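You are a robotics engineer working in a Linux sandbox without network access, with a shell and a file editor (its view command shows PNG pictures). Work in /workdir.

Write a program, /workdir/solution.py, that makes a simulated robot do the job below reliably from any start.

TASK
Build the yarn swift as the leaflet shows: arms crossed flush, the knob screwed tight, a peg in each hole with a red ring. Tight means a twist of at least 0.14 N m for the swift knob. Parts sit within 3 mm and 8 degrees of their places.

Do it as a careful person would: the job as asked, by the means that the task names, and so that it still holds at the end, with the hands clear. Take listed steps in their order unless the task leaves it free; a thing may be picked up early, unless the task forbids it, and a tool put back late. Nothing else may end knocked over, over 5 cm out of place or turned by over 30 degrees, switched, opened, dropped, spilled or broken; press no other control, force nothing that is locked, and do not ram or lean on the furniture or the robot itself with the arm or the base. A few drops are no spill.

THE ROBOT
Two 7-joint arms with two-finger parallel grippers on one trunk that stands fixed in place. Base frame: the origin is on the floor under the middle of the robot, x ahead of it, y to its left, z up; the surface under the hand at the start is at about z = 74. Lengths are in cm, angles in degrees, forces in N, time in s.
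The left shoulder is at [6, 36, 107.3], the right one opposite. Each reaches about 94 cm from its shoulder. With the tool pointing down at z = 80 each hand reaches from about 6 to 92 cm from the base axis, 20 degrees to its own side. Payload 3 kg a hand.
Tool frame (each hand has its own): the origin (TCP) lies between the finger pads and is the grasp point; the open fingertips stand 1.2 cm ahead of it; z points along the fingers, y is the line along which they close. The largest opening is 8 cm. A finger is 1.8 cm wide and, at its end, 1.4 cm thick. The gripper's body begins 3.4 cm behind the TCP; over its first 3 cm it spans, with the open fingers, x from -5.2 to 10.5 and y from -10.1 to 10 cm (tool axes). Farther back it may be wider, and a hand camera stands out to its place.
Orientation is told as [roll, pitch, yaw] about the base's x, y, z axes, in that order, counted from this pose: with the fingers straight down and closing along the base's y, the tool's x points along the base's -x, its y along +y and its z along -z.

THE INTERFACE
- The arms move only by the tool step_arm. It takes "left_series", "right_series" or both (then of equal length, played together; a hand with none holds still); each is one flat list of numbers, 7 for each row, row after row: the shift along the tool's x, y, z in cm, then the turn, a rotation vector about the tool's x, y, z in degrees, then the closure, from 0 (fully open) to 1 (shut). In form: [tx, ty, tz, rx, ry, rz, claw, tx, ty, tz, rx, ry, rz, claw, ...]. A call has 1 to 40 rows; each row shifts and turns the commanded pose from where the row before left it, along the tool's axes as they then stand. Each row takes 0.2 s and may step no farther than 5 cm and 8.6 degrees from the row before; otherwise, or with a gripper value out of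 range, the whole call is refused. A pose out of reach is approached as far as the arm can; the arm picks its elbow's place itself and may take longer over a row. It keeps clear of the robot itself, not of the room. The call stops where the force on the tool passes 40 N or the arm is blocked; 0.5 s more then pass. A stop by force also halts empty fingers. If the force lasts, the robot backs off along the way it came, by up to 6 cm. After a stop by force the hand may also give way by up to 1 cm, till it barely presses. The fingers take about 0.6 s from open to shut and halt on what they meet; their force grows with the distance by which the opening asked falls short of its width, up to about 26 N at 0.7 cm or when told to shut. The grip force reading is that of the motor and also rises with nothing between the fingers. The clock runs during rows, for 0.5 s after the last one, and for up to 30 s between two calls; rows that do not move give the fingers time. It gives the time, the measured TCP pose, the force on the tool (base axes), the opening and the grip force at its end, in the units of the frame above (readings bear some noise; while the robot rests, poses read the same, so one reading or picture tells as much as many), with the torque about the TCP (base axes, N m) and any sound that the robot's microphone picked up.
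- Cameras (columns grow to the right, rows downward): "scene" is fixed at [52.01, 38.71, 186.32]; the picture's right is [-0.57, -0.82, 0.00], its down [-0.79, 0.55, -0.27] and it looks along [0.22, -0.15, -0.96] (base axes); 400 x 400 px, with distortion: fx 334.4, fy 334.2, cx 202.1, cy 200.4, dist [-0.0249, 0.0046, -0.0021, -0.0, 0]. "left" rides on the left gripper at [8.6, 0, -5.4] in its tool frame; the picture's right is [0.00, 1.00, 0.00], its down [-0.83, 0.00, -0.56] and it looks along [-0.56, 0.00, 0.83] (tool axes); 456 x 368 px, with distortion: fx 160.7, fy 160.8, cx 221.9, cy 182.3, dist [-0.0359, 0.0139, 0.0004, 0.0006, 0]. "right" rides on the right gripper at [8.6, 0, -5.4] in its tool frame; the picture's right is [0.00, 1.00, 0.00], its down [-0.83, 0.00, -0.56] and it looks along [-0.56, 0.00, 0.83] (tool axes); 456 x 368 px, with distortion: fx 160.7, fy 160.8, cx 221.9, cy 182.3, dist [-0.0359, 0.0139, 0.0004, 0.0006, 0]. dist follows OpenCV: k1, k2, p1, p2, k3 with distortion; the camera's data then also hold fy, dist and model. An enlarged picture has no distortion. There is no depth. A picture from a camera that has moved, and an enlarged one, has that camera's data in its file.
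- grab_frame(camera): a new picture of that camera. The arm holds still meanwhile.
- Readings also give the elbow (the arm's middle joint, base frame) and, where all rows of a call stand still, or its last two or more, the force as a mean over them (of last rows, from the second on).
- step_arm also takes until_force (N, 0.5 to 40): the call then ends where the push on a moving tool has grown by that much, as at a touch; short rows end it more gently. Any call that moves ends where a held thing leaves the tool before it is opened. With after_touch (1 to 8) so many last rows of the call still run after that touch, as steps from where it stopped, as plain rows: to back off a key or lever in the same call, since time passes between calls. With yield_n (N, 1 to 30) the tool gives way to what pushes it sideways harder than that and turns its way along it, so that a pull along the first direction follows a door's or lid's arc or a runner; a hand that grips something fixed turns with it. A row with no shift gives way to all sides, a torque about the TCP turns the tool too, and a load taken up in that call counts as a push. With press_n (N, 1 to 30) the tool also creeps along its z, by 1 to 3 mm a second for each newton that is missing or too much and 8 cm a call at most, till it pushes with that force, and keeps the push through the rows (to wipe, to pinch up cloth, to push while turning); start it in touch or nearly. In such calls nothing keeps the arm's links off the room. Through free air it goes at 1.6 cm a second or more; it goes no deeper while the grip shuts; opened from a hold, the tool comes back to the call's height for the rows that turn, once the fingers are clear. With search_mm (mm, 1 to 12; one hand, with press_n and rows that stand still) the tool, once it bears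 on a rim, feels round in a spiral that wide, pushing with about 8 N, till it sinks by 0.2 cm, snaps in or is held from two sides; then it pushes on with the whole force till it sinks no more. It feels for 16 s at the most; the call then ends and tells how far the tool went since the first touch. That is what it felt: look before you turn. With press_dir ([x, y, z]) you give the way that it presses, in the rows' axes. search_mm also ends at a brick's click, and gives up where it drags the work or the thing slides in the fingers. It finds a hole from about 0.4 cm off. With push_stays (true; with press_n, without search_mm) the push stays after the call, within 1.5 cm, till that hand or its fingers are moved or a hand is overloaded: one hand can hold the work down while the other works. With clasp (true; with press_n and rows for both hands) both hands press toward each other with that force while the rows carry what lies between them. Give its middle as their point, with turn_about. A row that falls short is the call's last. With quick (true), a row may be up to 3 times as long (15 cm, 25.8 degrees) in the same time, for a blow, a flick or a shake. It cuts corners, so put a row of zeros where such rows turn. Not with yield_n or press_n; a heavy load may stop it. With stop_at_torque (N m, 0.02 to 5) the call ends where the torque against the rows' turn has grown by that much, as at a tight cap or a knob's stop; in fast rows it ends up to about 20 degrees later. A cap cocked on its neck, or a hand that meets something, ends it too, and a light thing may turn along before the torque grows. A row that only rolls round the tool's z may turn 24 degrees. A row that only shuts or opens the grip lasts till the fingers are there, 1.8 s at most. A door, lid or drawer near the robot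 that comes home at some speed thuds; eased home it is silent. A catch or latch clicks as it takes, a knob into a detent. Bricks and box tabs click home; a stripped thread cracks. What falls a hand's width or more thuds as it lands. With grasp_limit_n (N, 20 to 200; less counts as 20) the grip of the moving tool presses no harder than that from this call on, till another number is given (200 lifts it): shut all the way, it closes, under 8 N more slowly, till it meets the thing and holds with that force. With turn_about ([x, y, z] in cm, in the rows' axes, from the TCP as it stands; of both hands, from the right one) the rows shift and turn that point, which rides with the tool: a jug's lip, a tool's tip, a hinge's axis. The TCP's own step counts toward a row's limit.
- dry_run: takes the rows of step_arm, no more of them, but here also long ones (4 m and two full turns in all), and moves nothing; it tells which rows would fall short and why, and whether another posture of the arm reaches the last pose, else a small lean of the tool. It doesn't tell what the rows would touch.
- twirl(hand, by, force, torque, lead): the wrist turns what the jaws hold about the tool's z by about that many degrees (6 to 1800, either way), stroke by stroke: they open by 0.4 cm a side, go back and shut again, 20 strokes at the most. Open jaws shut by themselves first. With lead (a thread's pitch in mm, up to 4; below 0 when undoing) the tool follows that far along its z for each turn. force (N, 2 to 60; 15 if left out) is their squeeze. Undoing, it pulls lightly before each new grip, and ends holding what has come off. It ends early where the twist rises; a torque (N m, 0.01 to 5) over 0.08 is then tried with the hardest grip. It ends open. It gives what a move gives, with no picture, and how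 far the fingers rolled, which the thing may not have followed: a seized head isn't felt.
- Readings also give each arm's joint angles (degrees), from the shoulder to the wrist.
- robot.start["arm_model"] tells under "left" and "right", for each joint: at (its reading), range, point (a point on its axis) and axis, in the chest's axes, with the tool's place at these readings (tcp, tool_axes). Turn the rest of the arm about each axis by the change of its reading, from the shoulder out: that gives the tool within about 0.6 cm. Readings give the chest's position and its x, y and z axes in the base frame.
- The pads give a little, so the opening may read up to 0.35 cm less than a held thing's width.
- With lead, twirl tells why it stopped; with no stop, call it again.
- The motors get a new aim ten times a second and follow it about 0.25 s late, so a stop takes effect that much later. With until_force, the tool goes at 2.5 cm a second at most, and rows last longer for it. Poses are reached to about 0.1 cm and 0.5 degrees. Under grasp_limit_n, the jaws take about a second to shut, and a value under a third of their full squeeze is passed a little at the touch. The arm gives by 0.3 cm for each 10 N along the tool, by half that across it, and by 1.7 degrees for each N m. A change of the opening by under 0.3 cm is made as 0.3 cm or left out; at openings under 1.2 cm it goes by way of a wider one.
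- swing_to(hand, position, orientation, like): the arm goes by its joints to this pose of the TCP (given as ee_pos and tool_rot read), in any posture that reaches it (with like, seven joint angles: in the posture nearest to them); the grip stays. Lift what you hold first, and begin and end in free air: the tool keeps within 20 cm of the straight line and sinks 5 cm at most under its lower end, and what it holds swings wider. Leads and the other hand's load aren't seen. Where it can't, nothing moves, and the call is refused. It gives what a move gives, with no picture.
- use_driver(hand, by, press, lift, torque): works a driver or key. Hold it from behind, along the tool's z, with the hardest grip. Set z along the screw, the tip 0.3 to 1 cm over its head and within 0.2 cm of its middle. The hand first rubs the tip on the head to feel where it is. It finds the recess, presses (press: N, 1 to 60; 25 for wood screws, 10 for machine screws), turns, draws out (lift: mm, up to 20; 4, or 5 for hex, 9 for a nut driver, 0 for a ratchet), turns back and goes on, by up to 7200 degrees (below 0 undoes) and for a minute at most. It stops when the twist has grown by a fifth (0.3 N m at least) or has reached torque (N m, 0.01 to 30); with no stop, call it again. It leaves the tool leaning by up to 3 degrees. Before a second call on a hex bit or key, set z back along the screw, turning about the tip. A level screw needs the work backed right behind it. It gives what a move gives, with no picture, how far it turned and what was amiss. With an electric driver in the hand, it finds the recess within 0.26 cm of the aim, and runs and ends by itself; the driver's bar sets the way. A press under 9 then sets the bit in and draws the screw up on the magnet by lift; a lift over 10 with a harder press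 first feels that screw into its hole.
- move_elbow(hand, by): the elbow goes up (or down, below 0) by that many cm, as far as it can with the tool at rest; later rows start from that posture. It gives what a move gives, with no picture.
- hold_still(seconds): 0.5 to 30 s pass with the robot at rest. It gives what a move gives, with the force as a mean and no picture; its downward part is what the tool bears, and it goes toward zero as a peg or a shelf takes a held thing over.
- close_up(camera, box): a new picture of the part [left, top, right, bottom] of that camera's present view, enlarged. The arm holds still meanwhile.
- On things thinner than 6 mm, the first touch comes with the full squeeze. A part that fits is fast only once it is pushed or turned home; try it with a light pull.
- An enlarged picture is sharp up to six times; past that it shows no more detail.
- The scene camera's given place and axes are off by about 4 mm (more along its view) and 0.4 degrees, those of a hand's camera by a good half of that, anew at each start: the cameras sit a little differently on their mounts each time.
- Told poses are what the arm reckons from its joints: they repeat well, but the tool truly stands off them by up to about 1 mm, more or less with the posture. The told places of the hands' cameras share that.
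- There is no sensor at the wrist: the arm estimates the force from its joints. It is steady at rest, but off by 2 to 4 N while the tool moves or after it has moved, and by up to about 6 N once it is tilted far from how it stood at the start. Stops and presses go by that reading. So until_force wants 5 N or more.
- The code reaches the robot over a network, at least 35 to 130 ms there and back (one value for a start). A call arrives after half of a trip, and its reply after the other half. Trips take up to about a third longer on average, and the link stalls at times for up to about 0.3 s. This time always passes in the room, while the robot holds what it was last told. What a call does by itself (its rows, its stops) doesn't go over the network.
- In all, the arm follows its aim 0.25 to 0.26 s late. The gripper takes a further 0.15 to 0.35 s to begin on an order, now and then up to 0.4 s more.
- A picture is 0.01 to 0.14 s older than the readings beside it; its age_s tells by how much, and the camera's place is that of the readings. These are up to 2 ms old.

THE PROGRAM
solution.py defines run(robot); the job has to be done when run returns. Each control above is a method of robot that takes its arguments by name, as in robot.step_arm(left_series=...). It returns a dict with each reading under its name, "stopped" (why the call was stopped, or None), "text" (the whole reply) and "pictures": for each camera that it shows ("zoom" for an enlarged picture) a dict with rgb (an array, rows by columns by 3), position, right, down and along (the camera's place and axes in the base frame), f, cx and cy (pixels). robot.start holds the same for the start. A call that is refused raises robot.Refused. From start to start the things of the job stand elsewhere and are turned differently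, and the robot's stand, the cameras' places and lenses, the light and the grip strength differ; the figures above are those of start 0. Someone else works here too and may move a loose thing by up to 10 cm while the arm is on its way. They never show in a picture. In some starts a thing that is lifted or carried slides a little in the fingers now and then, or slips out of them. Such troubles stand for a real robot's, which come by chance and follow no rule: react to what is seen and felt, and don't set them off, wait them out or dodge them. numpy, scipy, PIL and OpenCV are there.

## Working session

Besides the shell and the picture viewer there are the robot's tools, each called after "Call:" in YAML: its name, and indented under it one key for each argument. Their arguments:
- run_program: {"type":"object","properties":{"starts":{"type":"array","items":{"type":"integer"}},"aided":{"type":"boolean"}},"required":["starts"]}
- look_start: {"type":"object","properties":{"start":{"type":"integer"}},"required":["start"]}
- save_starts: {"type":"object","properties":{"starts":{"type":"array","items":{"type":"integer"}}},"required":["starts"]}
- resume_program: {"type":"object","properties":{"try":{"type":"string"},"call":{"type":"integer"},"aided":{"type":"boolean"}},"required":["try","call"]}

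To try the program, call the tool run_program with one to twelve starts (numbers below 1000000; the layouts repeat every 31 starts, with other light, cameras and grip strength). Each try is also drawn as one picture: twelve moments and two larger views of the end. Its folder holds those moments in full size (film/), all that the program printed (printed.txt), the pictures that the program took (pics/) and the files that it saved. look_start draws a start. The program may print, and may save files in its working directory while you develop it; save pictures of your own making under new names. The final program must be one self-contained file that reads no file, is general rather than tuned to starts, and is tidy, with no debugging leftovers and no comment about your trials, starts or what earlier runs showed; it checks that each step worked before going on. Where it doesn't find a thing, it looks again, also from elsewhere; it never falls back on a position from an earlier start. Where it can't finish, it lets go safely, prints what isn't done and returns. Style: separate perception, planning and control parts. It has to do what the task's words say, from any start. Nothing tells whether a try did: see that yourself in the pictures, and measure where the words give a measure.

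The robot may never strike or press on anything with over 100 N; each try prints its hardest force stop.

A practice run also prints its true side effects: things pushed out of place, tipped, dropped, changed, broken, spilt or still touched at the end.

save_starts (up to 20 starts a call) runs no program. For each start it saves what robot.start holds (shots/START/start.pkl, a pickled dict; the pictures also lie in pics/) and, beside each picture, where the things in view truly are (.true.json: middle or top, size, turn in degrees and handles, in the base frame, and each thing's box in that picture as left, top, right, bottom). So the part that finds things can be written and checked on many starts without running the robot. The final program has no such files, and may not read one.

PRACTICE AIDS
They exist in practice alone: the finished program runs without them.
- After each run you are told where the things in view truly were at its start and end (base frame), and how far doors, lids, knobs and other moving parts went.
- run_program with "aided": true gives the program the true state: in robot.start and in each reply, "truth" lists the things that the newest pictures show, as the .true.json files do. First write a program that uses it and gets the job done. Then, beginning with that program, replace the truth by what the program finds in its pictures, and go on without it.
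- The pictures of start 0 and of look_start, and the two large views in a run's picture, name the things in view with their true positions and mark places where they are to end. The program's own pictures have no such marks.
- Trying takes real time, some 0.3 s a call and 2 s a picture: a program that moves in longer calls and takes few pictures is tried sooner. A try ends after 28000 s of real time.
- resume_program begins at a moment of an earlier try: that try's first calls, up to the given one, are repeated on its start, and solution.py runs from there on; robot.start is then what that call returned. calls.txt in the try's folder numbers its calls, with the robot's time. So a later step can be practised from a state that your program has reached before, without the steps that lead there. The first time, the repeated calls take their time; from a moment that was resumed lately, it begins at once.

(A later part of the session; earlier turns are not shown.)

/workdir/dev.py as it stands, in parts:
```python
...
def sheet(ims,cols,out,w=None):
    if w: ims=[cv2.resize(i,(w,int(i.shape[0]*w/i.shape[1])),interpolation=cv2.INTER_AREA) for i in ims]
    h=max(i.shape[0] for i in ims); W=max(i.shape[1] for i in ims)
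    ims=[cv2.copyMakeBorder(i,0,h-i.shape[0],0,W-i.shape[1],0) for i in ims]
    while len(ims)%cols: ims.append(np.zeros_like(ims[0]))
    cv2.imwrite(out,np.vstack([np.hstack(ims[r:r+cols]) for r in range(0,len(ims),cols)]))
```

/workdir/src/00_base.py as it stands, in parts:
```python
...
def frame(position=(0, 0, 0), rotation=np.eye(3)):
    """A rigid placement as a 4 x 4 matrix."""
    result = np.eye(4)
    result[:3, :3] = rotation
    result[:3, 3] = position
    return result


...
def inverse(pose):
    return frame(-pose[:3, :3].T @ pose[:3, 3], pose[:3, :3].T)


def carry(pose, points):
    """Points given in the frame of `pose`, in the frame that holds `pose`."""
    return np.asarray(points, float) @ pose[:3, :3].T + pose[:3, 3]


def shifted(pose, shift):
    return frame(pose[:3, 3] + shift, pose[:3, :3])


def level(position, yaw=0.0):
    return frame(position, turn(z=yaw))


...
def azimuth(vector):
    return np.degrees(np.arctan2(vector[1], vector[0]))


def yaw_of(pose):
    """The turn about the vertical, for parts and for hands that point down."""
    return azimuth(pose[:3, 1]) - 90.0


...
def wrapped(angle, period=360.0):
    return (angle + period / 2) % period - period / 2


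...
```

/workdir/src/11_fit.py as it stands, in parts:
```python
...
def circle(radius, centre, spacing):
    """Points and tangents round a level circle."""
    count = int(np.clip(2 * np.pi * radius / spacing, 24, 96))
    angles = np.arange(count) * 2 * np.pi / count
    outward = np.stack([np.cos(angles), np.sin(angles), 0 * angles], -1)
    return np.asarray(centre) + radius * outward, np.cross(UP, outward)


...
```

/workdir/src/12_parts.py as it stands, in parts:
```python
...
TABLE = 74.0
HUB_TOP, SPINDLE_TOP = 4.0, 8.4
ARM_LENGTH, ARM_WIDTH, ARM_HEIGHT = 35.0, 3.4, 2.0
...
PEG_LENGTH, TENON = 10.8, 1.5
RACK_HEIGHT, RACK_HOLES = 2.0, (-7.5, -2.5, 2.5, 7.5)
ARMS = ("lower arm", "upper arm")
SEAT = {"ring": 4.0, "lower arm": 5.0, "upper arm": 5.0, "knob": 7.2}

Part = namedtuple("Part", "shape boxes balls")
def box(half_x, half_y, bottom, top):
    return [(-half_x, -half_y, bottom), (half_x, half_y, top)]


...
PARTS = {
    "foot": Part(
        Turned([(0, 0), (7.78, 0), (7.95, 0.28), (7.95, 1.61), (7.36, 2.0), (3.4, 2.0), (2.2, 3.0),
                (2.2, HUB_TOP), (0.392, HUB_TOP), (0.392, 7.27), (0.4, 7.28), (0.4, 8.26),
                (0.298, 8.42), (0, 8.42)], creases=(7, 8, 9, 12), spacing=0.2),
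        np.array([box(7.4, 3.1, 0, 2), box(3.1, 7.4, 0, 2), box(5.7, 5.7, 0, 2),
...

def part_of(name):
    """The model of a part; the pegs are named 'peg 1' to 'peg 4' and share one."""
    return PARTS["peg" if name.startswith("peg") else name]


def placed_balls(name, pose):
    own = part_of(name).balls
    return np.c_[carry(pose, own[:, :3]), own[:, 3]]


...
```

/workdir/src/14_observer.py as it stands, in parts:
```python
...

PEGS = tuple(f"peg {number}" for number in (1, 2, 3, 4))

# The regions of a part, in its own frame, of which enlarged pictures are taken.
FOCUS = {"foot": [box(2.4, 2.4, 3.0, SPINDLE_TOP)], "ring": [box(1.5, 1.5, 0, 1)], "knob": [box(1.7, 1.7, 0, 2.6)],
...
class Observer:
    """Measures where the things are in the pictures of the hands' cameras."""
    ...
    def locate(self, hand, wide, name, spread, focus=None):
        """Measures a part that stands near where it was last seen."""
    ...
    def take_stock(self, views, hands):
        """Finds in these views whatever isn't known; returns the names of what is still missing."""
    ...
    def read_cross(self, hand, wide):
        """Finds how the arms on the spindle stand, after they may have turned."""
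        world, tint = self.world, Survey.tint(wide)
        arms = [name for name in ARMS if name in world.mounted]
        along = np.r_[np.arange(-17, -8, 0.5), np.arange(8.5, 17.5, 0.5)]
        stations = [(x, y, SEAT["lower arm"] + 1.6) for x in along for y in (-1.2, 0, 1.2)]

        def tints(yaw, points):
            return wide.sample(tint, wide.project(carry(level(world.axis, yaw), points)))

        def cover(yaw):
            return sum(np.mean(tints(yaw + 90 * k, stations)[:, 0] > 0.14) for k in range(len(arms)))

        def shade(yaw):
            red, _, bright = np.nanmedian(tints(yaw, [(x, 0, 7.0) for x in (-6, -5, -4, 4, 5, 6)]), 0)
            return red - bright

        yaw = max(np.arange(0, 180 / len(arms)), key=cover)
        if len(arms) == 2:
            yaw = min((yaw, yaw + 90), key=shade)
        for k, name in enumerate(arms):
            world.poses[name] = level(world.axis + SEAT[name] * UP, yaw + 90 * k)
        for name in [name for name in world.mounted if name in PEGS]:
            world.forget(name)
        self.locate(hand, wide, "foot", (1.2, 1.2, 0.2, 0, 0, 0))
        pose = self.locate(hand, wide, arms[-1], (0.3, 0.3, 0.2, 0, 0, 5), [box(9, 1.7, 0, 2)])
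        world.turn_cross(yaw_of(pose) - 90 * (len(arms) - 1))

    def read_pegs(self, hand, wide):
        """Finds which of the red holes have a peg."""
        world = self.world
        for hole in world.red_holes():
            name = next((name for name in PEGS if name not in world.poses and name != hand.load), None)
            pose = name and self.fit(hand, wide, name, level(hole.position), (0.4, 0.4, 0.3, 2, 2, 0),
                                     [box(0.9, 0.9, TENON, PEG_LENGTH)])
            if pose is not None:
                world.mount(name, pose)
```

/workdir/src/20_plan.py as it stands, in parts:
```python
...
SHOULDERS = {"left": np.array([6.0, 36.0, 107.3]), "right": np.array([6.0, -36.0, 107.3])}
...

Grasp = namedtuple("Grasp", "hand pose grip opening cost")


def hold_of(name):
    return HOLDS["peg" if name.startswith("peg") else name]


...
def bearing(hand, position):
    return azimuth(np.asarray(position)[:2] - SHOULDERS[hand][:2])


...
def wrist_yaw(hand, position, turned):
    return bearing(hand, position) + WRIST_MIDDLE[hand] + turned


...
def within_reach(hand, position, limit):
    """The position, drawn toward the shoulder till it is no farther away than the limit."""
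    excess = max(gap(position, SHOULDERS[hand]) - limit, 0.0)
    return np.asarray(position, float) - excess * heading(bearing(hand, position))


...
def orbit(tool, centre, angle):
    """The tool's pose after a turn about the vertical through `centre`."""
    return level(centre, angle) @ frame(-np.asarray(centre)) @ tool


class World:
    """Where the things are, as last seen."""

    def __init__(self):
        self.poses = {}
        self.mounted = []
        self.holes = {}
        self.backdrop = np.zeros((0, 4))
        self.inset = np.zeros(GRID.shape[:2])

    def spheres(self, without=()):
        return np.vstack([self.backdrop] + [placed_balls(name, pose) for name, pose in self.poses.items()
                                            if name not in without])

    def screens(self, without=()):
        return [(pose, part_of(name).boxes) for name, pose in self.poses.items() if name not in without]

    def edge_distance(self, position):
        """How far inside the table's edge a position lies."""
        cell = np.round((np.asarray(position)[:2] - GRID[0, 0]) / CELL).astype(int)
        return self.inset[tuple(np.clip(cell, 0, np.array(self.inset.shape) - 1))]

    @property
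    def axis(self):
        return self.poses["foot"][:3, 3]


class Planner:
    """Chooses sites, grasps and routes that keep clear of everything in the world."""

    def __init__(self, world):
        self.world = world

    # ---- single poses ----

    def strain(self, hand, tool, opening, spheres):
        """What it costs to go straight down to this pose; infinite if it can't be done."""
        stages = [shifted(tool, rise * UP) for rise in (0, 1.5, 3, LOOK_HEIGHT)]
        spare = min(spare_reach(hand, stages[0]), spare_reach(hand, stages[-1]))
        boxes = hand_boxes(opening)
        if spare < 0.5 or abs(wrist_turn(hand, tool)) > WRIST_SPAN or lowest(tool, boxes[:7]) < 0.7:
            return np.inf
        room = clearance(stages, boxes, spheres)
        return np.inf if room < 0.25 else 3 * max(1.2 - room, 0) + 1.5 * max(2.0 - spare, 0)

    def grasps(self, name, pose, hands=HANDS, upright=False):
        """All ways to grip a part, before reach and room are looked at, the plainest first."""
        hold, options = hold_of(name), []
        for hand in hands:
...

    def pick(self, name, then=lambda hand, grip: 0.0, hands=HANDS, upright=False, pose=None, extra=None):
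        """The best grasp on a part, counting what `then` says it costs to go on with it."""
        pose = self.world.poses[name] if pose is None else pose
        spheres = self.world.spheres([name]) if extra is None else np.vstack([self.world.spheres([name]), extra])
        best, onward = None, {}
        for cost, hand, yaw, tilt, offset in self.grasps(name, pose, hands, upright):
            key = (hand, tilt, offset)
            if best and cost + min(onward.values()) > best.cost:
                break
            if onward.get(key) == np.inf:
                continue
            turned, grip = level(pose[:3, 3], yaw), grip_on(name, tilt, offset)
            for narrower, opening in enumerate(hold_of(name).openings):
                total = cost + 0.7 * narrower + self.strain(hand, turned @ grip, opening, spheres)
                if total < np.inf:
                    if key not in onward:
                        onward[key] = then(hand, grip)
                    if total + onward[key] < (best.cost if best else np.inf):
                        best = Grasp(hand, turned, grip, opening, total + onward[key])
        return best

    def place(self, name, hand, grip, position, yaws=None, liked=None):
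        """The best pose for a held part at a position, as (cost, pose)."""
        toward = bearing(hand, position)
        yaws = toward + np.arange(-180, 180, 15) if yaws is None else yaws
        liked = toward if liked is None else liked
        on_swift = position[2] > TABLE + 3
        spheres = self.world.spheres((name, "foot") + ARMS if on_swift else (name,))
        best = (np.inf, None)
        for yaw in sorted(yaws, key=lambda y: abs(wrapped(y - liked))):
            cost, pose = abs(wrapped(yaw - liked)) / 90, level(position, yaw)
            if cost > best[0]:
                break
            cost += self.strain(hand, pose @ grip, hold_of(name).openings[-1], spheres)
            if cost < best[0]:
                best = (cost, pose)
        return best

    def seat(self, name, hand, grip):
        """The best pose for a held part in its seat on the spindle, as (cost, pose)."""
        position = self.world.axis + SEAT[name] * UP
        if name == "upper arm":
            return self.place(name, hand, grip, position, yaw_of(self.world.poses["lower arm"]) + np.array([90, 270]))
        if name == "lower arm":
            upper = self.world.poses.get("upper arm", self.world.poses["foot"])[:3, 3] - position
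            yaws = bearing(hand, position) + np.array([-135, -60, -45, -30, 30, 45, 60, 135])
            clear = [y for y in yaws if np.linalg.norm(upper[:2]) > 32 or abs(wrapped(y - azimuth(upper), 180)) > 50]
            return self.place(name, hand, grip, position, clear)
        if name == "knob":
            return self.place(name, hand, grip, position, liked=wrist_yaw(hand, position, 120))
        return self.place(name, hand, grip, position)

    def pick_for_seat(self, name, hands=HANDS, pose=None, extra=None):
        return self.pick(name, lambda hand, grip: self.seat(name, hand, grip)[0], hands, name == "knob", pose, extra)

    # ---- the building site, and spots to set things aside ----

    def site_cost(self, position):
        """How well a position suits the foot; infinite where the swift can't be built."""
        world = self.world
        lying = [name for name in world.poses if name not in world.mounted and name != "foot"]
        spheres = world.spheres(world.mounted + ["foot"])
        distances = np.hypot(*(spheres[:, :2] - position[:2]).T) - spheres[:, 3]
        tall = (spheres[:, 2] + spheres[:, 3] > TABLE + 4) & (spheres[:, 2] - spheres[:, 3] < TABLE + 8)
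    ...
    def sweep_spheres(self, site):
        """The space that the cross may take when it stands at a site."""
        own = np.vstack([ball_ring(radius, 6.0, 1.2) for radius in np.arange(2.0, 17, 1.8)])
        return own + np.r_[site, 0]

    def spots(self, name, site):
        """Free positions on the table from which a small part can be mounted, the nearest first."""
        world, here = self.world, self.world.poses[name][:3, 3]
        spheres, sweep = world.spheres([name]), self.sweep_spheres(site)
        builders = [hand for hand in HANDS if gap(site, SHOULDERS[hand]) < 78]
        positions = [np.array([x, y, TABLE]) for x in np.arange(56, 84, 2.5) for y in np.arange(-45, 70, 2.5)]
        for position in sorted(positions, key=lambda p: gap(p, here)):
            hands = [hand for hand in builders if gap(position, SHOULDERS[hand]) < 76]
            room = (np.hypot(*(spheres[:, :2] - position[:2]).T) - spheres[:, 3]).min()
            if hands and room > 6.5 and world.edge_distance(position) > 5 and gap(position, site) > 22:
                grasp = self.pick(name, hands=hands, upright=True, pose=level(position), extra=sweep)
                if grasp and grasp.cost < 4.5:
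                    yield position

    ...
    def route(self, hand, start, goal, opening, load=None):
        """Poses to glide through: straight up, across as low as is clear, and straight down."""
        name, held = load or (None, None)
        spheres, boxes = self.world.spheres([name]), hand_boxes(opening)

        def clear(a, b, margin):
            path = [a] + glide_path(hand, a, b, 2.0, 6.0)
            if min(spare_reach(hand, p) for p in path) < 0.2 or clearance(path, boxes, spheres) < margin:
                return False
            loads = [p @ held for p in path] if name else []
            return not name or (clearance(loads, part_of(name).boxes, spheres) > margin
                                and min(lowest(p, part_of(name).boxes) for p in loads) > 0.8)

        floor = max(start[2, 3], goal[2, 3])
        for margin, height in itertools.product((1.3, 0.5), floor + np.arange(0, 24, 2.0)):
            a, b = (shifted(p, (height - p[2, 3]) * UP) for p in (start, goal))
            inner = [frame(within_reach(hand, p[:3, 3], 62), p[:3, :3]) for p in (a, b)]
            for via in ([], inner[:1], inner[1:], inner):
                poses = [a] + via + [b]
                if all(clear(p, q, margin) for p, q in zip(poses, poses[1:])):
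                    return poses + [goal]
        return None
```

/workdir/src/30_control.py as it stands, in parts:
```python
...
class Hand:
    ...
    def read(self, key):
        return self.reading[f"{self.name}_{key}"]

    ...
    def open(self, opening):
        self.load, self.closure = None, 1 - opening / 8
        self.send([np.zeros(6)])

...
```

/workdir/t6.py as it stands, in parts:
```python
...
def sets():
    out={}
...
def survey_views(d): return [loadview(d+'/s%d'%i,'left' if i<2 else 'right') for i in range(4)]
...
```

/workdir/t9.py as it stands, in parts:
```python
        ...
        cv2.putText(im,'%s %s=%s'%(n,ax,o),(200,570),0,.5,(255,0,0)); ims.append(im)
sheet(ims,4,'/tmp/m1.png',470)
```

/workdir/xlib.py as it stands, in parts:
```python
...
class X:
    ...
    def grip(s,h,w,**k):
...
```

```bash
cd /workdir && python3 - <<'E'
def sub(f,a,b,n=1):
    s=open(f).read(); assert a in s,(f,a); open(f,'w').write(s.replace(a,b,n))
P='src/20_plan.py'
sub('src/12_parts.py','''def part_of(name):
    """The model of a part; the pegs are named 'peg 1' to 'peg 4' and share one."""
    return PARTS["peg" if name.startswith("peg") else name]
''','''def kind_of(name):
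    return "peg" if name in PEGS else name


def part_of(name):
    return PARTS[kind_of(name)]
''')
sub('src/12_parts.py','''ARMS = ("lower arm", "upper arm")
''','''ARMS = ("lower arm", "upper arm")
PEGS = ("peg 1", "peg 2", "peg 3", "peg 4")
''')
sub('src/14_observer.py','''PEGS = tuple(f"peg {number}" for number in (1, 2, 3, 4))

''','')
sub('src/14_observer.py','''        pose = self.locate(hand, wide, arms[-1], (0.3, 0.3, 0.2, 0, 0, 5), [box(9, 1.7, 0, 2)])
        world.turn_cross(yaw_of(pose) - 90 * (len(arms) - 1))
''','''        self.locate(hand, wide, arms[-1], (0.3, 0.3, 0.2, 0, 0, 5), [box(9, 1.7, 0, 2)])
''')
sub(P,'HOLDS["peg" if name.startswith("peg") else name]','HOLDS[kind_of(name)]')
sub(P,'''Grasp = namedtuple("Grasp", "hand pose grip opening cost")
''','''Grasp = namedtuple("Grasp", "hand pose grip opening cost")
Hole = namedtuple("Hole", "arm offset position")
''')
s=open(P).read()
a=s.index('class World:'); b=s.index('class Planner:')
s=s[:a]+'''class World:
    """Where the things are, as last seen, and which of them are on the swift."""

    def __init__(self):
        self.poses = {}
        self.mounted = []
        self.red = {}
        self.axis = np.zeros(3)
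        self.backdrop = np.zeros((0, 4))
        self.inset = np.zeros(GRID.shape[:2])

    def move(self, name, pose):
        """Notes a new pose; the swift goes along with its foot, and the cross with its arms."""
        change = np.eye(4)
        if name == "foot":
            change, self.axis = frame(pose[:3, 3] - self.axis), pose[:3, 3]
        elif name in ARMS and name in self.mounted:
            change = orbit(change, self.axis, yaw_of(pose) - yaw_of(self.poses[name]))
        for other in self.mounted:
            self.poses[other] = change @ self.poses[other]
        self.poses[name] = pose

    def mount(self, name, pose):
        self.poses[name] = pose
        self.mounted.append(name)

    def forget(self, name):
        """Drops a thing's place; what is threaded on the spindle stays there."""
        if name in PEGS and name in self.mounted:
            self.mounted.remove(name)
        if name not in self.mounted:
            self.poses.pop(name, None)

    def spheres(self, without=()):
        return np.vstack([self.backdrop] + [placed_balls(name, pose) for name, pose in self.poses.items()
                                            if name not in without])

    def screens(self, without=()):
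        return [(pose, part_of(name).boxes) for name, pose in self.poses.items() if name not in without]

    def edge_distance(self, position):
        """How far inside the table's edge a position lies."""
        cell = np.round((np.asarray(position)[:2] - GRID[0, 0]) / CELL).astype(int)
        return self.inset[tuple(np.clip(cell, 0, np.array(self.inset.shape) - 1))]

    def peg_at(self, position):
        return any(np.linalg.norm(self.poses[name][:3, 3] - position) < 2 for name in PEGS if name in self.poses)

    def hole(self, arm, offset):
        """A hole of an arm, with the position of a peg that is seated in it."""
        return Hole(arm, offset, carry(self.poses[arm], (offset, 0, ARM_HEIGHT - TENON)))

    def empty_holes(self):
        """The holes with red rings that have no peg yet."""
        holes = [self.hole(arm, way * self.red[arm]) for arm in ARMS for way in (-1, 1)]
        return [hole for hole in holes if not self.peg_at(hole.position)]


'''+s[b:]
open(P,'w').write(s)
sub('src/14_observer.py','world.red_holes()','world.empty_holes()')
sub(P,'''    # ---- single poses ----

''','''    # ---- single poses ----

    def obstacles(self, name, position):
        """What the hand has to clear when it works on a part at this position."""
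        on_swift = position[2] > TABLE + 3
        return self.world.spheres((name, "foot", "ring") + ARMS if on_swift else (name,))

''')
sub(P,'''        spheres = self.world.spheres([name]) if extra is None else np.vstack([self.world.spheres([name]), extra])
''','''        spheres = np.vstack([self.obstacles(name, pose[:3, 3]), *extra])
''')
sub(P,'upright=False, pose=None, extra=None):','upright=False, pose=None, extra=()):')
sub(P,'def pick_for_seat(self, name, hands=HANDS, pose=None, extra=None):','def pick_for_seat(self, name, hands=HANDS, pose=None, extra=()):')
sub(P,'extra=sweep)','extra=[sweep])')
sub(P,'''        on_swift = position[2] > TABLE + 3
        spheres = self.world.spheres((name, "foot") + ARMS if on_swift else (name,))
        best = (np.inf, None)
''','''        spheres, best = self.obstacles(name, position), (np.inf, None)
''')
sub(P,'''            upper = self.world.poses.get("upper arm", self.world.poses["foot"])[:3, 3] - position
            yaws = bearing(hand, position) + np.array([-135, -60, -45, -30, 30, 45, 60, 135])
            clear = [y for y in yaws if np.linalg.norm(upper[:2]) > 32 or abs(wrapped(y - azimuth(upper), 180)) > 50]
            return self.place(name, hand, grip, position, clear)
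''','''            yaws = bearing(hand, position) + np.arange(-180, 180, 15)
            return self.place(name, hand, grip, position, [yaw for yaw in yaws if self.leaves_room(yaw)],
                              wrist_yaw(hand, position, 0))
''')
sub(P,'''    def pick_for_seat(''','''    def leaves_room(self, yaw):
        """Whether the upper arm can still be lifted when the lower one is mounted at this yaw."""
        if "upper arm" not in self.world.poses:
            return True
        upper = self.world.poses["upper arm"]
        local = np.abs(carry(inverse(upper), placed_balls("lower arm", level(self.world.axis, yaw))[:, :3]))
        return not any(((local[:, 0] < x) & (local[:, 1] < y)).any() for x, y in ((20.5, 4.7), (13.5, 5.5), (7, 13)))

    def pick_for_seat(''')
sub(P,'''    # ---- the building site''','''    def best_hole(self, name, hand, grip):
        """The empty hole that suits a held peg best, the far ones first, as (cost, hole, pose)."""
        options = []
        for hole in self.world.empty_holes():
            cost, pose = self.place(name, hand, grip, hole.position)
            options.append((cost + 2 - gap(hole.position, SHOULDERS[hand]) / 50, hole, pose))
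        return min(options, key=lambda option: option[0])

    def pick_for_hole(self, name, hands=HANDS):
        return self.pick(name, lambda hand, grip: self.best_hole(name, hand, grip)[0], hands)

    # ---- the building site''')
s=open(P).read()
a=s.index('        floor = max(start[2, 3], goal[2, 3])')
s=s[:a]+'''        floor = min(start[2, 3], goal[2, 3])
        for margin, height in itertools.product((1.3, 0.5), np.arange(floor, max(floor + 1, TABLE + 36), 2.0)):
            a, b = (shifted(p, max(height - p[2, 3], 0) * UP) for p in (start, goal))
            inner = [frame(within_reach(hand, p[:3, 3], 62), p[:3, :3]) for p in (a, b)]
            for via in ([], inner[:1], inner[1:], inner):
                poses = [a] + via + [b]
                if all(clear(p, q, margin) for p, q in zip(poses, poses[1:])):
                    return poses + [goal]
        return None
'''
open(P,'w').write(s)
E
cat > t11.py <<'E'
from t6 import *
import time,types
def world_of(d):
    W=World(); O=Observer(W); m=O.take_stock(survey_views(d),[]); return W,m
if __name__=='__main__':
  if not os.path.exists('/tmp/worlds.pkl'):
    out=[]
    for d in sets():
        W,m=world_of(d); print(d,m); out.append(W.__dict__)
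    pickle.dump(out,open('/tmp/worlds.pkl','wb'))
  for k,dd in enumerate(pickle.load(open('/tmp/worlds.pkl','rb'))):
    if len(sys.argv)>1 and str(k) not in sys.argv[1:]: continue
    W=World(); W.__dict__.update(dd); W.red={a:12.0 for a in ARMS}; P=Planner(W); t=time.time(); o=[]
    def desc(n,g):
        if g is None: o.append(n+' NONE!!!'); return
        tl=np.degrees(np.arctan2(g.grip[0,2],-g.grip[2,2])); T=g.pose@g.grip
        o.append('%s:%s t%.0f c%.1f'%(n[:5],g.hand[0],tl,g.cost))
    site=P.site()
    if site is None: print(k,'NO SITE'); continue
    o.append('site %s from %s c%.1f R%.0f L%.0f'%(site[:2].round(),W.axis[:2].round(),P.site_cost(site),gap(site,SHOULDERS['right']),gap(site,SHOULDERS['left'])))
    ax=W.axis; fp=W.poses['foot']
    for n in ('ring','knob'):
        W.move('foot',level(site))
        g=P.pick_for_seat(n,extra=[P.sweep_spheres(site)] if n=='knob' else ())
        W.move('foot',fp)
        if g is None or gap(W.poses[n][:3,3],site)<11.5 and gap(site,ax)>1:
            sp=next(P.spots(n,site),None)
            if sp is None: o.append('NO SPOT!!!'); continue
            desc('stage '+n,P.pick(n,lambda h,gr:P.place(n,h,gr,sp)[0])); o[-1]='STAGE %s %s '%(n,sp[:2])+o[-1]; W.move(n,level(sp))
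    if gap(site,ax)>1:
        desc('foot',P.pick('foot',lambda h,gr:P.place('foot',h,gr,site)[0])); W.move('foot',level(site))
    for n in SEAT:
        g=P.pick_for_seat(n); desc(n,g)
        if g is None: break
        c,pose=P.seat(n,g.hand,g.grip)
        r=P.route(g.hand,shifted(g.pose@g.grip,2.5*UP),shifted(pose,(SPINDLE_TOP-SEAT[n]+2.5)*UP)@g.grip,3,(n,inverse(g.grip)))
        o[-1]+=' h%.0f/%d'%(max(p[2,3] for p in r),len(r)) if r else ' NOROUTE!!!'
        W.forget(n); W.mount(n,pose)
    else:
      for n in PEGS:
        g=P.pick_for_hole(n); desc('p',g)
        if g is None: continue
        c,hole,pose=P.best_hole(n,g.hand,g.grip); W.forget(n); W.mount(n,pose)
    print(k,' | '.join(o),'%.1fs'%(time.time()-t),flush=True)
E
rm -f /tmp/worlds.pkl; timeout 560 python3 t11.py 2>&1 | cut -c1-330 | grep -v '\[\]$'
```

```text
0 site [66. 11.] from [84. 28.] c2.6 R76 L65 | STAGE knob [ 68.5 -12.5] stage:l t0 c3.7 | foot:l t0 c2.2 | ring:l t0 c1.8 h86/3 | lower:l t0 c1.9 h86/3 | upper:l t16 c5.0 h87/3 | knob:r t0 c1.7 h87/4 | p:r t0 c2.8 | p:r t0 c3.0 | p:r t4 c3.8 | p:l t20 c7.6 0.6s
1 site [74.  0.] from [74.  0.] c2.6 R77 L77 | ring:r t8 c3.5 h86/3 | lower:l t0 c2.1 h86/3 | upper:l t0 c2.4 h87/4 | knob:r t0 c1.5 h87/4 | p:r t0 c2.7 | p:r t0 c3.0 | p:r t4 c3.1 | p NONE!!! 0.5s
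2 site [61.  5.] from [70. 10.] c0.0 R69 L63 | foot:l t0 c1.7 | ring:r t0 c1.5 h86/3 | lower:l t0 c1.9 h86/4 | upper:l t0 c2.5 h87/3 | knob:r t0 c1.7 h87/4 | p:r t0 c2.8 | p:r t0 c2.9 | p:r t0 c3.0 | p:r t4 c2.8 0.4s
3 site [66.  7.] from [77. 21.] c0.7 R74 L67 | STAGE knob [ 68.5 -17.5] stage:r t0 c1.7 | foot:l t0 c1.8 | ring:l t0 c1.9 h86/3 | lower:l t0 c1.8 h86/4 | upper:l t4 c3.2 h87/5 | knob:r t0 c1.7 h87/4 | p:r t0 c2.7 | p:r t0 c2.9 | p:r t0 c3.0 | p:r t16 c6.4 0.6s
4 site [62. 11.] from [74. 11.] c0.6 R73 L61 | STAGE ring [ 66. -15.] stage ring NONE!!! | foot:l t0 c1.8 | ring:r t0 c1.6 h86/3 | lower:l t0 c1.8 h86/4 | upper:l t4 c3.2 h87/3 | knob:r t0 c1.5 h87/4 | p:r t0 c2.6 | p:r t0 c2.8 | p:r t0 c2.9 | p:l t12 c4.4 0.9s
5 site [62.  6.] from [79. -2.] c0.1 R70 L64 | foot:r t10 c3.3 | ring:r t0 c1.6 h86/3 | lower:l t0 c1.8 h86/3 | upper:l t12 c4.0 h87/3 | knob:r t0 c1.4 h87/4 | p:r t0 c2.7 | p:r t0 c2.9 | p:r t0 c3.0 | p:r t8 c3.3 0.4s
6 site [66. 13.] from [77. 23.] c1.3 R77 L64 | foot:l t0 c1.8 | ring:r t0 c2.5 h86/4 | lower:l t0 c1.9 h86/3 | upper:l t16 c7.1 h87/3 | knob:r t0 c2.6 h87/4 | p:r t0 c2.8 | p:r t0 c3.0 | p:r t8 c3.8 | p NONE!!! 0.6s
7 site [61.  8.] from [69. 10.] c0.2 R70 L62 | foot:l t0 c1.7 | ring:r t0 c1.8 h86/4 | lower:l t0 c1.7 h86/3 | upper:l t0 c2.8 h87/3 | knob:r t0 c2.8 h87/3 | p:r t0 c2.7 | p:r t0 c2.9 | p:r t0 c3.0 | p:r t8 c3.9 0.5s
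8 site [64.  1.] from [74.  7.] c0.0 R69 L68 | STAGE knob [ 66.  -22.5] stage:r t20 c6.5 | foot:l t0 c1.9 | ring:r t0 c1.9 h86/4 | lower:l t0 c2.0 h86/3 | upper:l t0 c2.1 h87/4 | knob:r t0 c1.8 h87/4 | p:r t0 c2.8 | p:r t0 c2.9 | p:r t0 c3.0 | p:r t4 c3.3 0.6s
9 site [65. 14.] from [65. 14.] c2.8 R78 L63 | STAGE knob [ 66. -10.] stage:r t0 c1.7 | ring:l t8 c3.5 h86/3 | lower:l t0 c1.7 h86/3 | upper:l t0 c2.4 h87/4 | knob:r t0 c1.6 h87/4 | p:r t0 c2.7 | p:r t0 c2.8 | p:r t8 c4.2 | p:l t16 c5.2 0.6s
10 site [64.  1.] from [79. 10.] c0.0 R69 L68 | STAGE knob [ 81. -45.] stage:r t8 c3.3 | foot:l t0 c1.9 | ring:r t-32 c10.6 h86/4 | lower:l t8 c3.1 h86/3 | upper:l t0 c2.5 h87/3 | knob:r t0 c1.9 h87/4 | p:r t0 c2.8 | p:r t0 c2.9 | p:r t0 c3.0 | p:r t4 c3.3 0.8s
11 site [61.  5.] from [67. 18.] c0.0 R69 L63 | foot:l t0 c1.6 | ring:l t0 c1.9 h86/3 | lower arm NONE!!! 0.3s
12 site [66. -3.] from [75. -3.] c0.0 R68 L72 | foot:r t0 c1.9 | ring:r t0 c1.7 h86/3 | lower:l t12 c3.9 h86/3 | upper:l t4 c3.5 h87/4 | knob:r t0 c1.5 h87/4 | p:r t0 c2.9 | p:r t0 c3.0 | p:r t0 c3.2 | p:r t4 c3.1 0.3s
13 site [62. 16.] from [84.  1.] c1.1 R76 L59 | foot:l t25 c5.3 | ring:r t4 c2.5 h86/4 | lower:l t0 c2.3 h86/3 | upper:l t0 c2.7 h87/3 | knob:r t0 c1.6 h87/4 | p:r t0 c2.7 | p:r t0 c2.8 | p:r t4 c4.5 | p:l t20 c5.2 0.6s
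14 site [66.  0.] from [72.  6.] c0.1 R70 L70 | foot:l t0 c1.8 | ring:r t16 c6.6 h86/3 | lower:l t0 c1.9 h86/3 | upper:l t-24 c10.3 h87/4 | knob:r t0 c1.7 h87/5 | p:r t0 c2.9 | p:r t0 c3.0 | p:r t0 c3.2 | p:r t8 c3.7 0.7s
15 site [59. 20.] from [82. 24.] c2.2 R77 L55 | STAGE knob [66. -5.] stage knob NONE!!! | foot:l t0 c1.9 | ring:l t0 c1.8 h86/3 | lower:l t0 c1.9 h86/3 | upper:l t16 c6.1 h87/3 | knob:r t0 c1.7 h87/4 | p:r t0 c2.7 | p:r t0 c2.8 | p:r t8 c4.1 | p:l t4 c3.2 0.8s
16 site [66. 17.] from [66. 17.] c3.1 R80 L63 | STAGE knob [66.  -7.5] stage:r t28 c6.8 | ring:l t0 c1.7 h86/3 | lower:l t0 c1.8 h86/3 | upper:l t0 c2.6 h87/3 | knob:r t0 c3.1 h87/4 | p:r t0 c2.7 | p:r t0 c2.8 | p:r t12 c5.0 | p NONE!!! 0.7s
17 site [63.  2.] from [74.  3.] c1.5 R69 L66 | STAGE knob [ 63.5 -22.5] stage:r t0 c1.6 | foot:l t0 c1.9 | ring:l t0 c1.5 h86/4 | lower:l t0 c1.7 h86/3 | upper:l t0 c2.3 h87/3 | knob:r t0 c1.5 h87/4 | p:r t0 c2.7 | p:r t0 c2.9 | p:r t0 c3.0 | p:r t4 c2.9 0.7s
18 site [61. 28.] from [75. 34.] c2.3 R84 L56 | foot:l t0 c1.7 | ring:l t0 c1.9 h86/3 | lower:l t0 c1.9 h86/3 | upper:l t16 c5.5 h87/3 | knob:l t0 c1.9 h87/4 | p:r t0 c2.7 | p:r t8 c5.5 | p:l t12 c4.7 | p:l t4 c3.5 0.5s
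19 site [64. 16.] from [64. 16.] c2.9 R78 L62 | ring:l t0 c1.6 h86/3 | lower:l t0 c1.9 h86/3 | upper:l t0 c2.5 h87/3 | knob:r t0 c1.7 h87/5 | p:r t0 c2.7 | p:r t0 c2.8 | p:r t8 c5.0 | p:l t20 c5.2 0.4s
20 site [62. 10.] from [78.  8.] c2.0 R72 L62 | STAGE knob [ 71.  -12.5] stage:r t0 c2.0 | foot:l t0 c1.9 | ring:r t0 c1.5 h86/3 | lower:l t0 c1.9 h86/3 | upper:l t0 c2.6 h87/3 | knob:r t0 c2.1 h87/5 | p:r t0 c2.7 | p:r t0 c2.9 | p:r t0 c3.0 | p:r t12 c5.5 0.9s
21 site [61.  5.] from [73. 19.] c0.0 R69 L63 | foot:l t0 c1.7 | ring:r t16 c6.2 h86/3 | lower:l t0 c1.8 h86/3 | upper:l t0 c2.8 h87/3 | knob:r t0 c1.6 h87/3 | p:r t0 c2.7 | p:r t0 c2.8 | p:r t0 c3.0 | p:r t4 c2.9 0.7s
22 site [61.  4.] from [65.  1.] c1.8 R68 L64 | STAGE ring [ 81. -35.] stage ring NONE!!! | STAGE knob [ 63.5 -20. ] stage:r t12 c3.7 | foot:l t0 c1.7 | ring:r t0 c2.0 h86/4 | lower:l t0 c2.2 h86/3 | upper:l t0 c2.7 h87/4 | knob:r t0 c1.7 h87/4 | p:r t0 c2.7 | p:r t0 c2.8 | p:r t0 c3.0 | p:r t0 c3.7 0.9s
23 site [66. 10.] from [74. 12.] c1.0 R76 L65 | foot:l t0 c1.8 | ring:r t0 c2.3 h86/4 | lower:l t0 c2.1 h86/3 | upper:l t0 c2.7 h87/3 | knob:r t0 c1.6 h87/4 | p:r t0 c2.8 | p:r t0 c3.0 | p:r t0 c4.8 | p NONE!!! 0.5s
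24 site [66.  5.] from [84. 13.] c2.1 R73 L68 | STAGE knob [ 71. -20.] stage:r t4 c3.0 | foot:l t10 c3.3 | ring:r t0 c1.7 h86/4 | lower:l t0 c1.9 h86/3 | upper:l t4 c3.2 h87/4 | knob:r t0 c1.9 h87/4 | p:r t0 c2.8 | p:r t0 c2.9 | p:r t0 c3.0 | p:r t16 c4.7 0.6s
25 site [61. 15.] from [83. 32.] c0.9 R75 L59 | foot:l t0 c1.9 | ring:l t28 c5.7 h86/3 | lower:l t0 c2.0 h86/3 | upper:l t4 c3.3 h87/3 | knob:r t0 c1.6 h87/4 | p:r t0 c2.7 | p:r t0 c2.8 | p:r t0 c4.5 | p:l t0 c3.3 0.6s
26 site [62. 13.] from [73.  7.] c0.8 R74 L61 | foot:l t0 c1.8 | ring:r t0 c4.1 h90/3 | lower:l t0 c1.9 h86/3 | upper:l t0 c2.5 h87/4 | knob:r t0 c1.5 h87/4 | p:r t0 c2.8 | p:r t0 c2.9 | p:r t0 c3.6 | p:l t20 c5.2 0.8s
27 site [61. 12.] from [79. 12.] c2.1 R73 L60 | STAGE knob [ 58.5 -20. ] stage:l t0 c1.6 | foot:l t0 c1.9 | ring:r t0 c1.5 h86/3 | lower:l t0 c1.9 h86/3 | upper:l t0 c2.7 h87/3 | knob:r t0 c1.4 h87/3 | p:r t0 c2.6 | p:r t0 c2.7 | p:r t0 c2.9 | p:l t8 c3.8 0.5s
28 site [62. 11.] from [71. 21.] c0.6 R73 L61 | foot:l t0 c1.7 | ring:l t12 c3.5 h86/3 | lower:l t0 c1.9 h86/3 | upper:l t0 c2.5 h87/3 | knob:r t0 c2.0 h87/5 | p:r t0 c2.6 | p:r t0 c2.7 | p:r t0 c2.9 | p:l t12 c4.4 0.4s
29 site [62. 15.] from [79. 23.] c1.1 R76 L60 | STAGE knob [ 66. -10.] stage knob NONE!!! | foot:l t0 c1.8 | ring:l t0 c2.3 h86/3 | lower:l t0 c1.8 h86/3 | upper:l t0 c2.9 h87/3 | knob:r t0 c1.6 h87/4 | p:r t0 c2.7 | p:r t0 c2.8 | p:r t4 c3.6 | p:l t4 c3.4 0.7s
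30 site [61. 11.] from [81. 10.] c0.5 R72 L60 | foot:l t5 c2.6 | ring:r t0 c1.4 h86/3 | lower:l t0 c1.8 h86/3 | upper:l t0 c2.7 h87/3 | knob:r t0 c1.7 h87/4 | p:r t0 c2.7 | p:r t0 c2.9 | p:r t0 c3.0 | p:r t12 c5.2 0.5s
```

```bash
cd /workdir && cat > t12.py <<'E'
from t6 import *
def plan_image(W,S=7,txt='',tools=()):
    im=np.full((60*S,120*S,3),60,np.uint8)
    def px(p): return (int((72-p[1])*S),int((105-p[0])*S))
    for i,j in np.argwhere(W.inset>0)[::1]:
        x,y=GRID[i,j]; cv2.circle(im,px((x,y)),3,(60,90,60),-1)
    for b in W.backdrop: cv2.circle(im,px(b),int(b[3]*S),(200,200,200),1)
    for n,p in W.poses.items():
        c={'foot':(40,70,120),'ring':(0,220,255),'knob':(0,0,255),'lower arm':(140,200,230),'upper arm':(40,120,230),'rack':(120,160,180),'peg':(255,255,255)}[kind_of(n)]
        for b in placed_balls(n,p): cv2.circle(im,px(b),int(b[3]*S),c,-1)
    for h in HANDS: cv2.circle(im,px(SHOULDERS[h]),80*S,(255,128,0),1)
    cv2.putText(im,txt,(3,20),0,.7,(0,255,255),2)
    return im
if __name__=='__main__':
    ims=[]
    for k in map(int,sys.argv[1:]):
        W=World(); W.__dict__.update(pickle.load(open('/tmp/worlds.pkl','rb'))[k]); ims.append(plan_image(W,txt=str(k)))
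        print(k,{n:p[:2,3].round(1).tolist() for n,p in W.poses.items() if n not in PEGS[1:3]})
    sheet(ims,2,'/tmp/m1.png',800)
E
python3 t12.py 4 22 15 29 11 10 14 16
```

```text
4 {'foot': [74.0, 10.8], 'lower arm': [75.1, 34.2], 'upper arm': [83.6, 48.2], 'rack': [76.0, -13.4], 'peg 1': [76.0, -20.9], 'peg 4': [75.9, -5.9], 'ring': [83.9, -5.4], 'knob': [64.6, -24.6]}
22 {'foot': [65.4, 1.1], 'lower arm': [74.5, 24.7], 'upper arm': [81.5, 52.9], 'rack': [75.8, -18.7], 'peg 1': [75.8, -26.2], 'peg 4': [75.8, -11.2], 'ring': [90.2, -11.2], 'knob': [79.5, -1.5]}
15 {'foot': [81.7, 24.0], 'lower arm': [74.3, 45.7], 'upper arm': [84.2, 65.0], 'rack': [76.0, -8.0], 'peg 1': [76.0, -15.5], 'peg 4': [76.0, -0.5], 'ring': [61.2, 8.4], 'knob': [82.3, -1.0]}
29 {'foot': [78.9, 23.3], 'lower arm': [75.7, 39.5], 'upper arm': [80.1, 57.9], 'rack': [75.8, -8.7], 'peg 1': [75.8, -16.2], 'peg 4': [75.8, -1.2], 'ring': [77.5, 7.9], 'knob': [85.7, -4.3]}
11 {'foot': [66.9, 18.0], 'lower arm': [86.4, 22.0], 'upper arm': [83.9, 60.5], 'rack': [76.0, -18.8], 'peg 1': [76.0, -26.3], 'peg 4': [76.1, -11.3], 'ring': [67.6, -6.6], 'knob': [70.0, -30.3]}
10 {'foot': [78.7, 10.1], 'lower arm': [85.6, 27.9], 'upper arm': [77.6, 41.4], 'rack': [76.2, -28.5], 'peg 1': [76.2, -36.0], 'peg 4': [76.1, -21.0], 'ring': [87.5, -5.2], 'knob': [86.2, -39.3]}
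14 {'foot': [72.2, 6.0], 'lower arm': [79.3, 21.4], 'upper arm': [93.0, 36.5], 'rack': [80.8, -23.7], 'peg 1': [80.9, -31.2], 'peg 4': [80.8, -16.2], 'ring': [84.0, -6.4], 'knob': [72.0, -34.3]}
16 {'foot': [65.7, 16.6], 'lower arm': [78.7, 32.9], 'upper arm': [76.8, 48.3], 'rack': [75.3, -23.5], 'peg 1': [75.4, -31.0], 'peg 4': [75.3, -16.0], 'ring': [65.3, 1.1], 'knob': [84.5, -0.7]}
```

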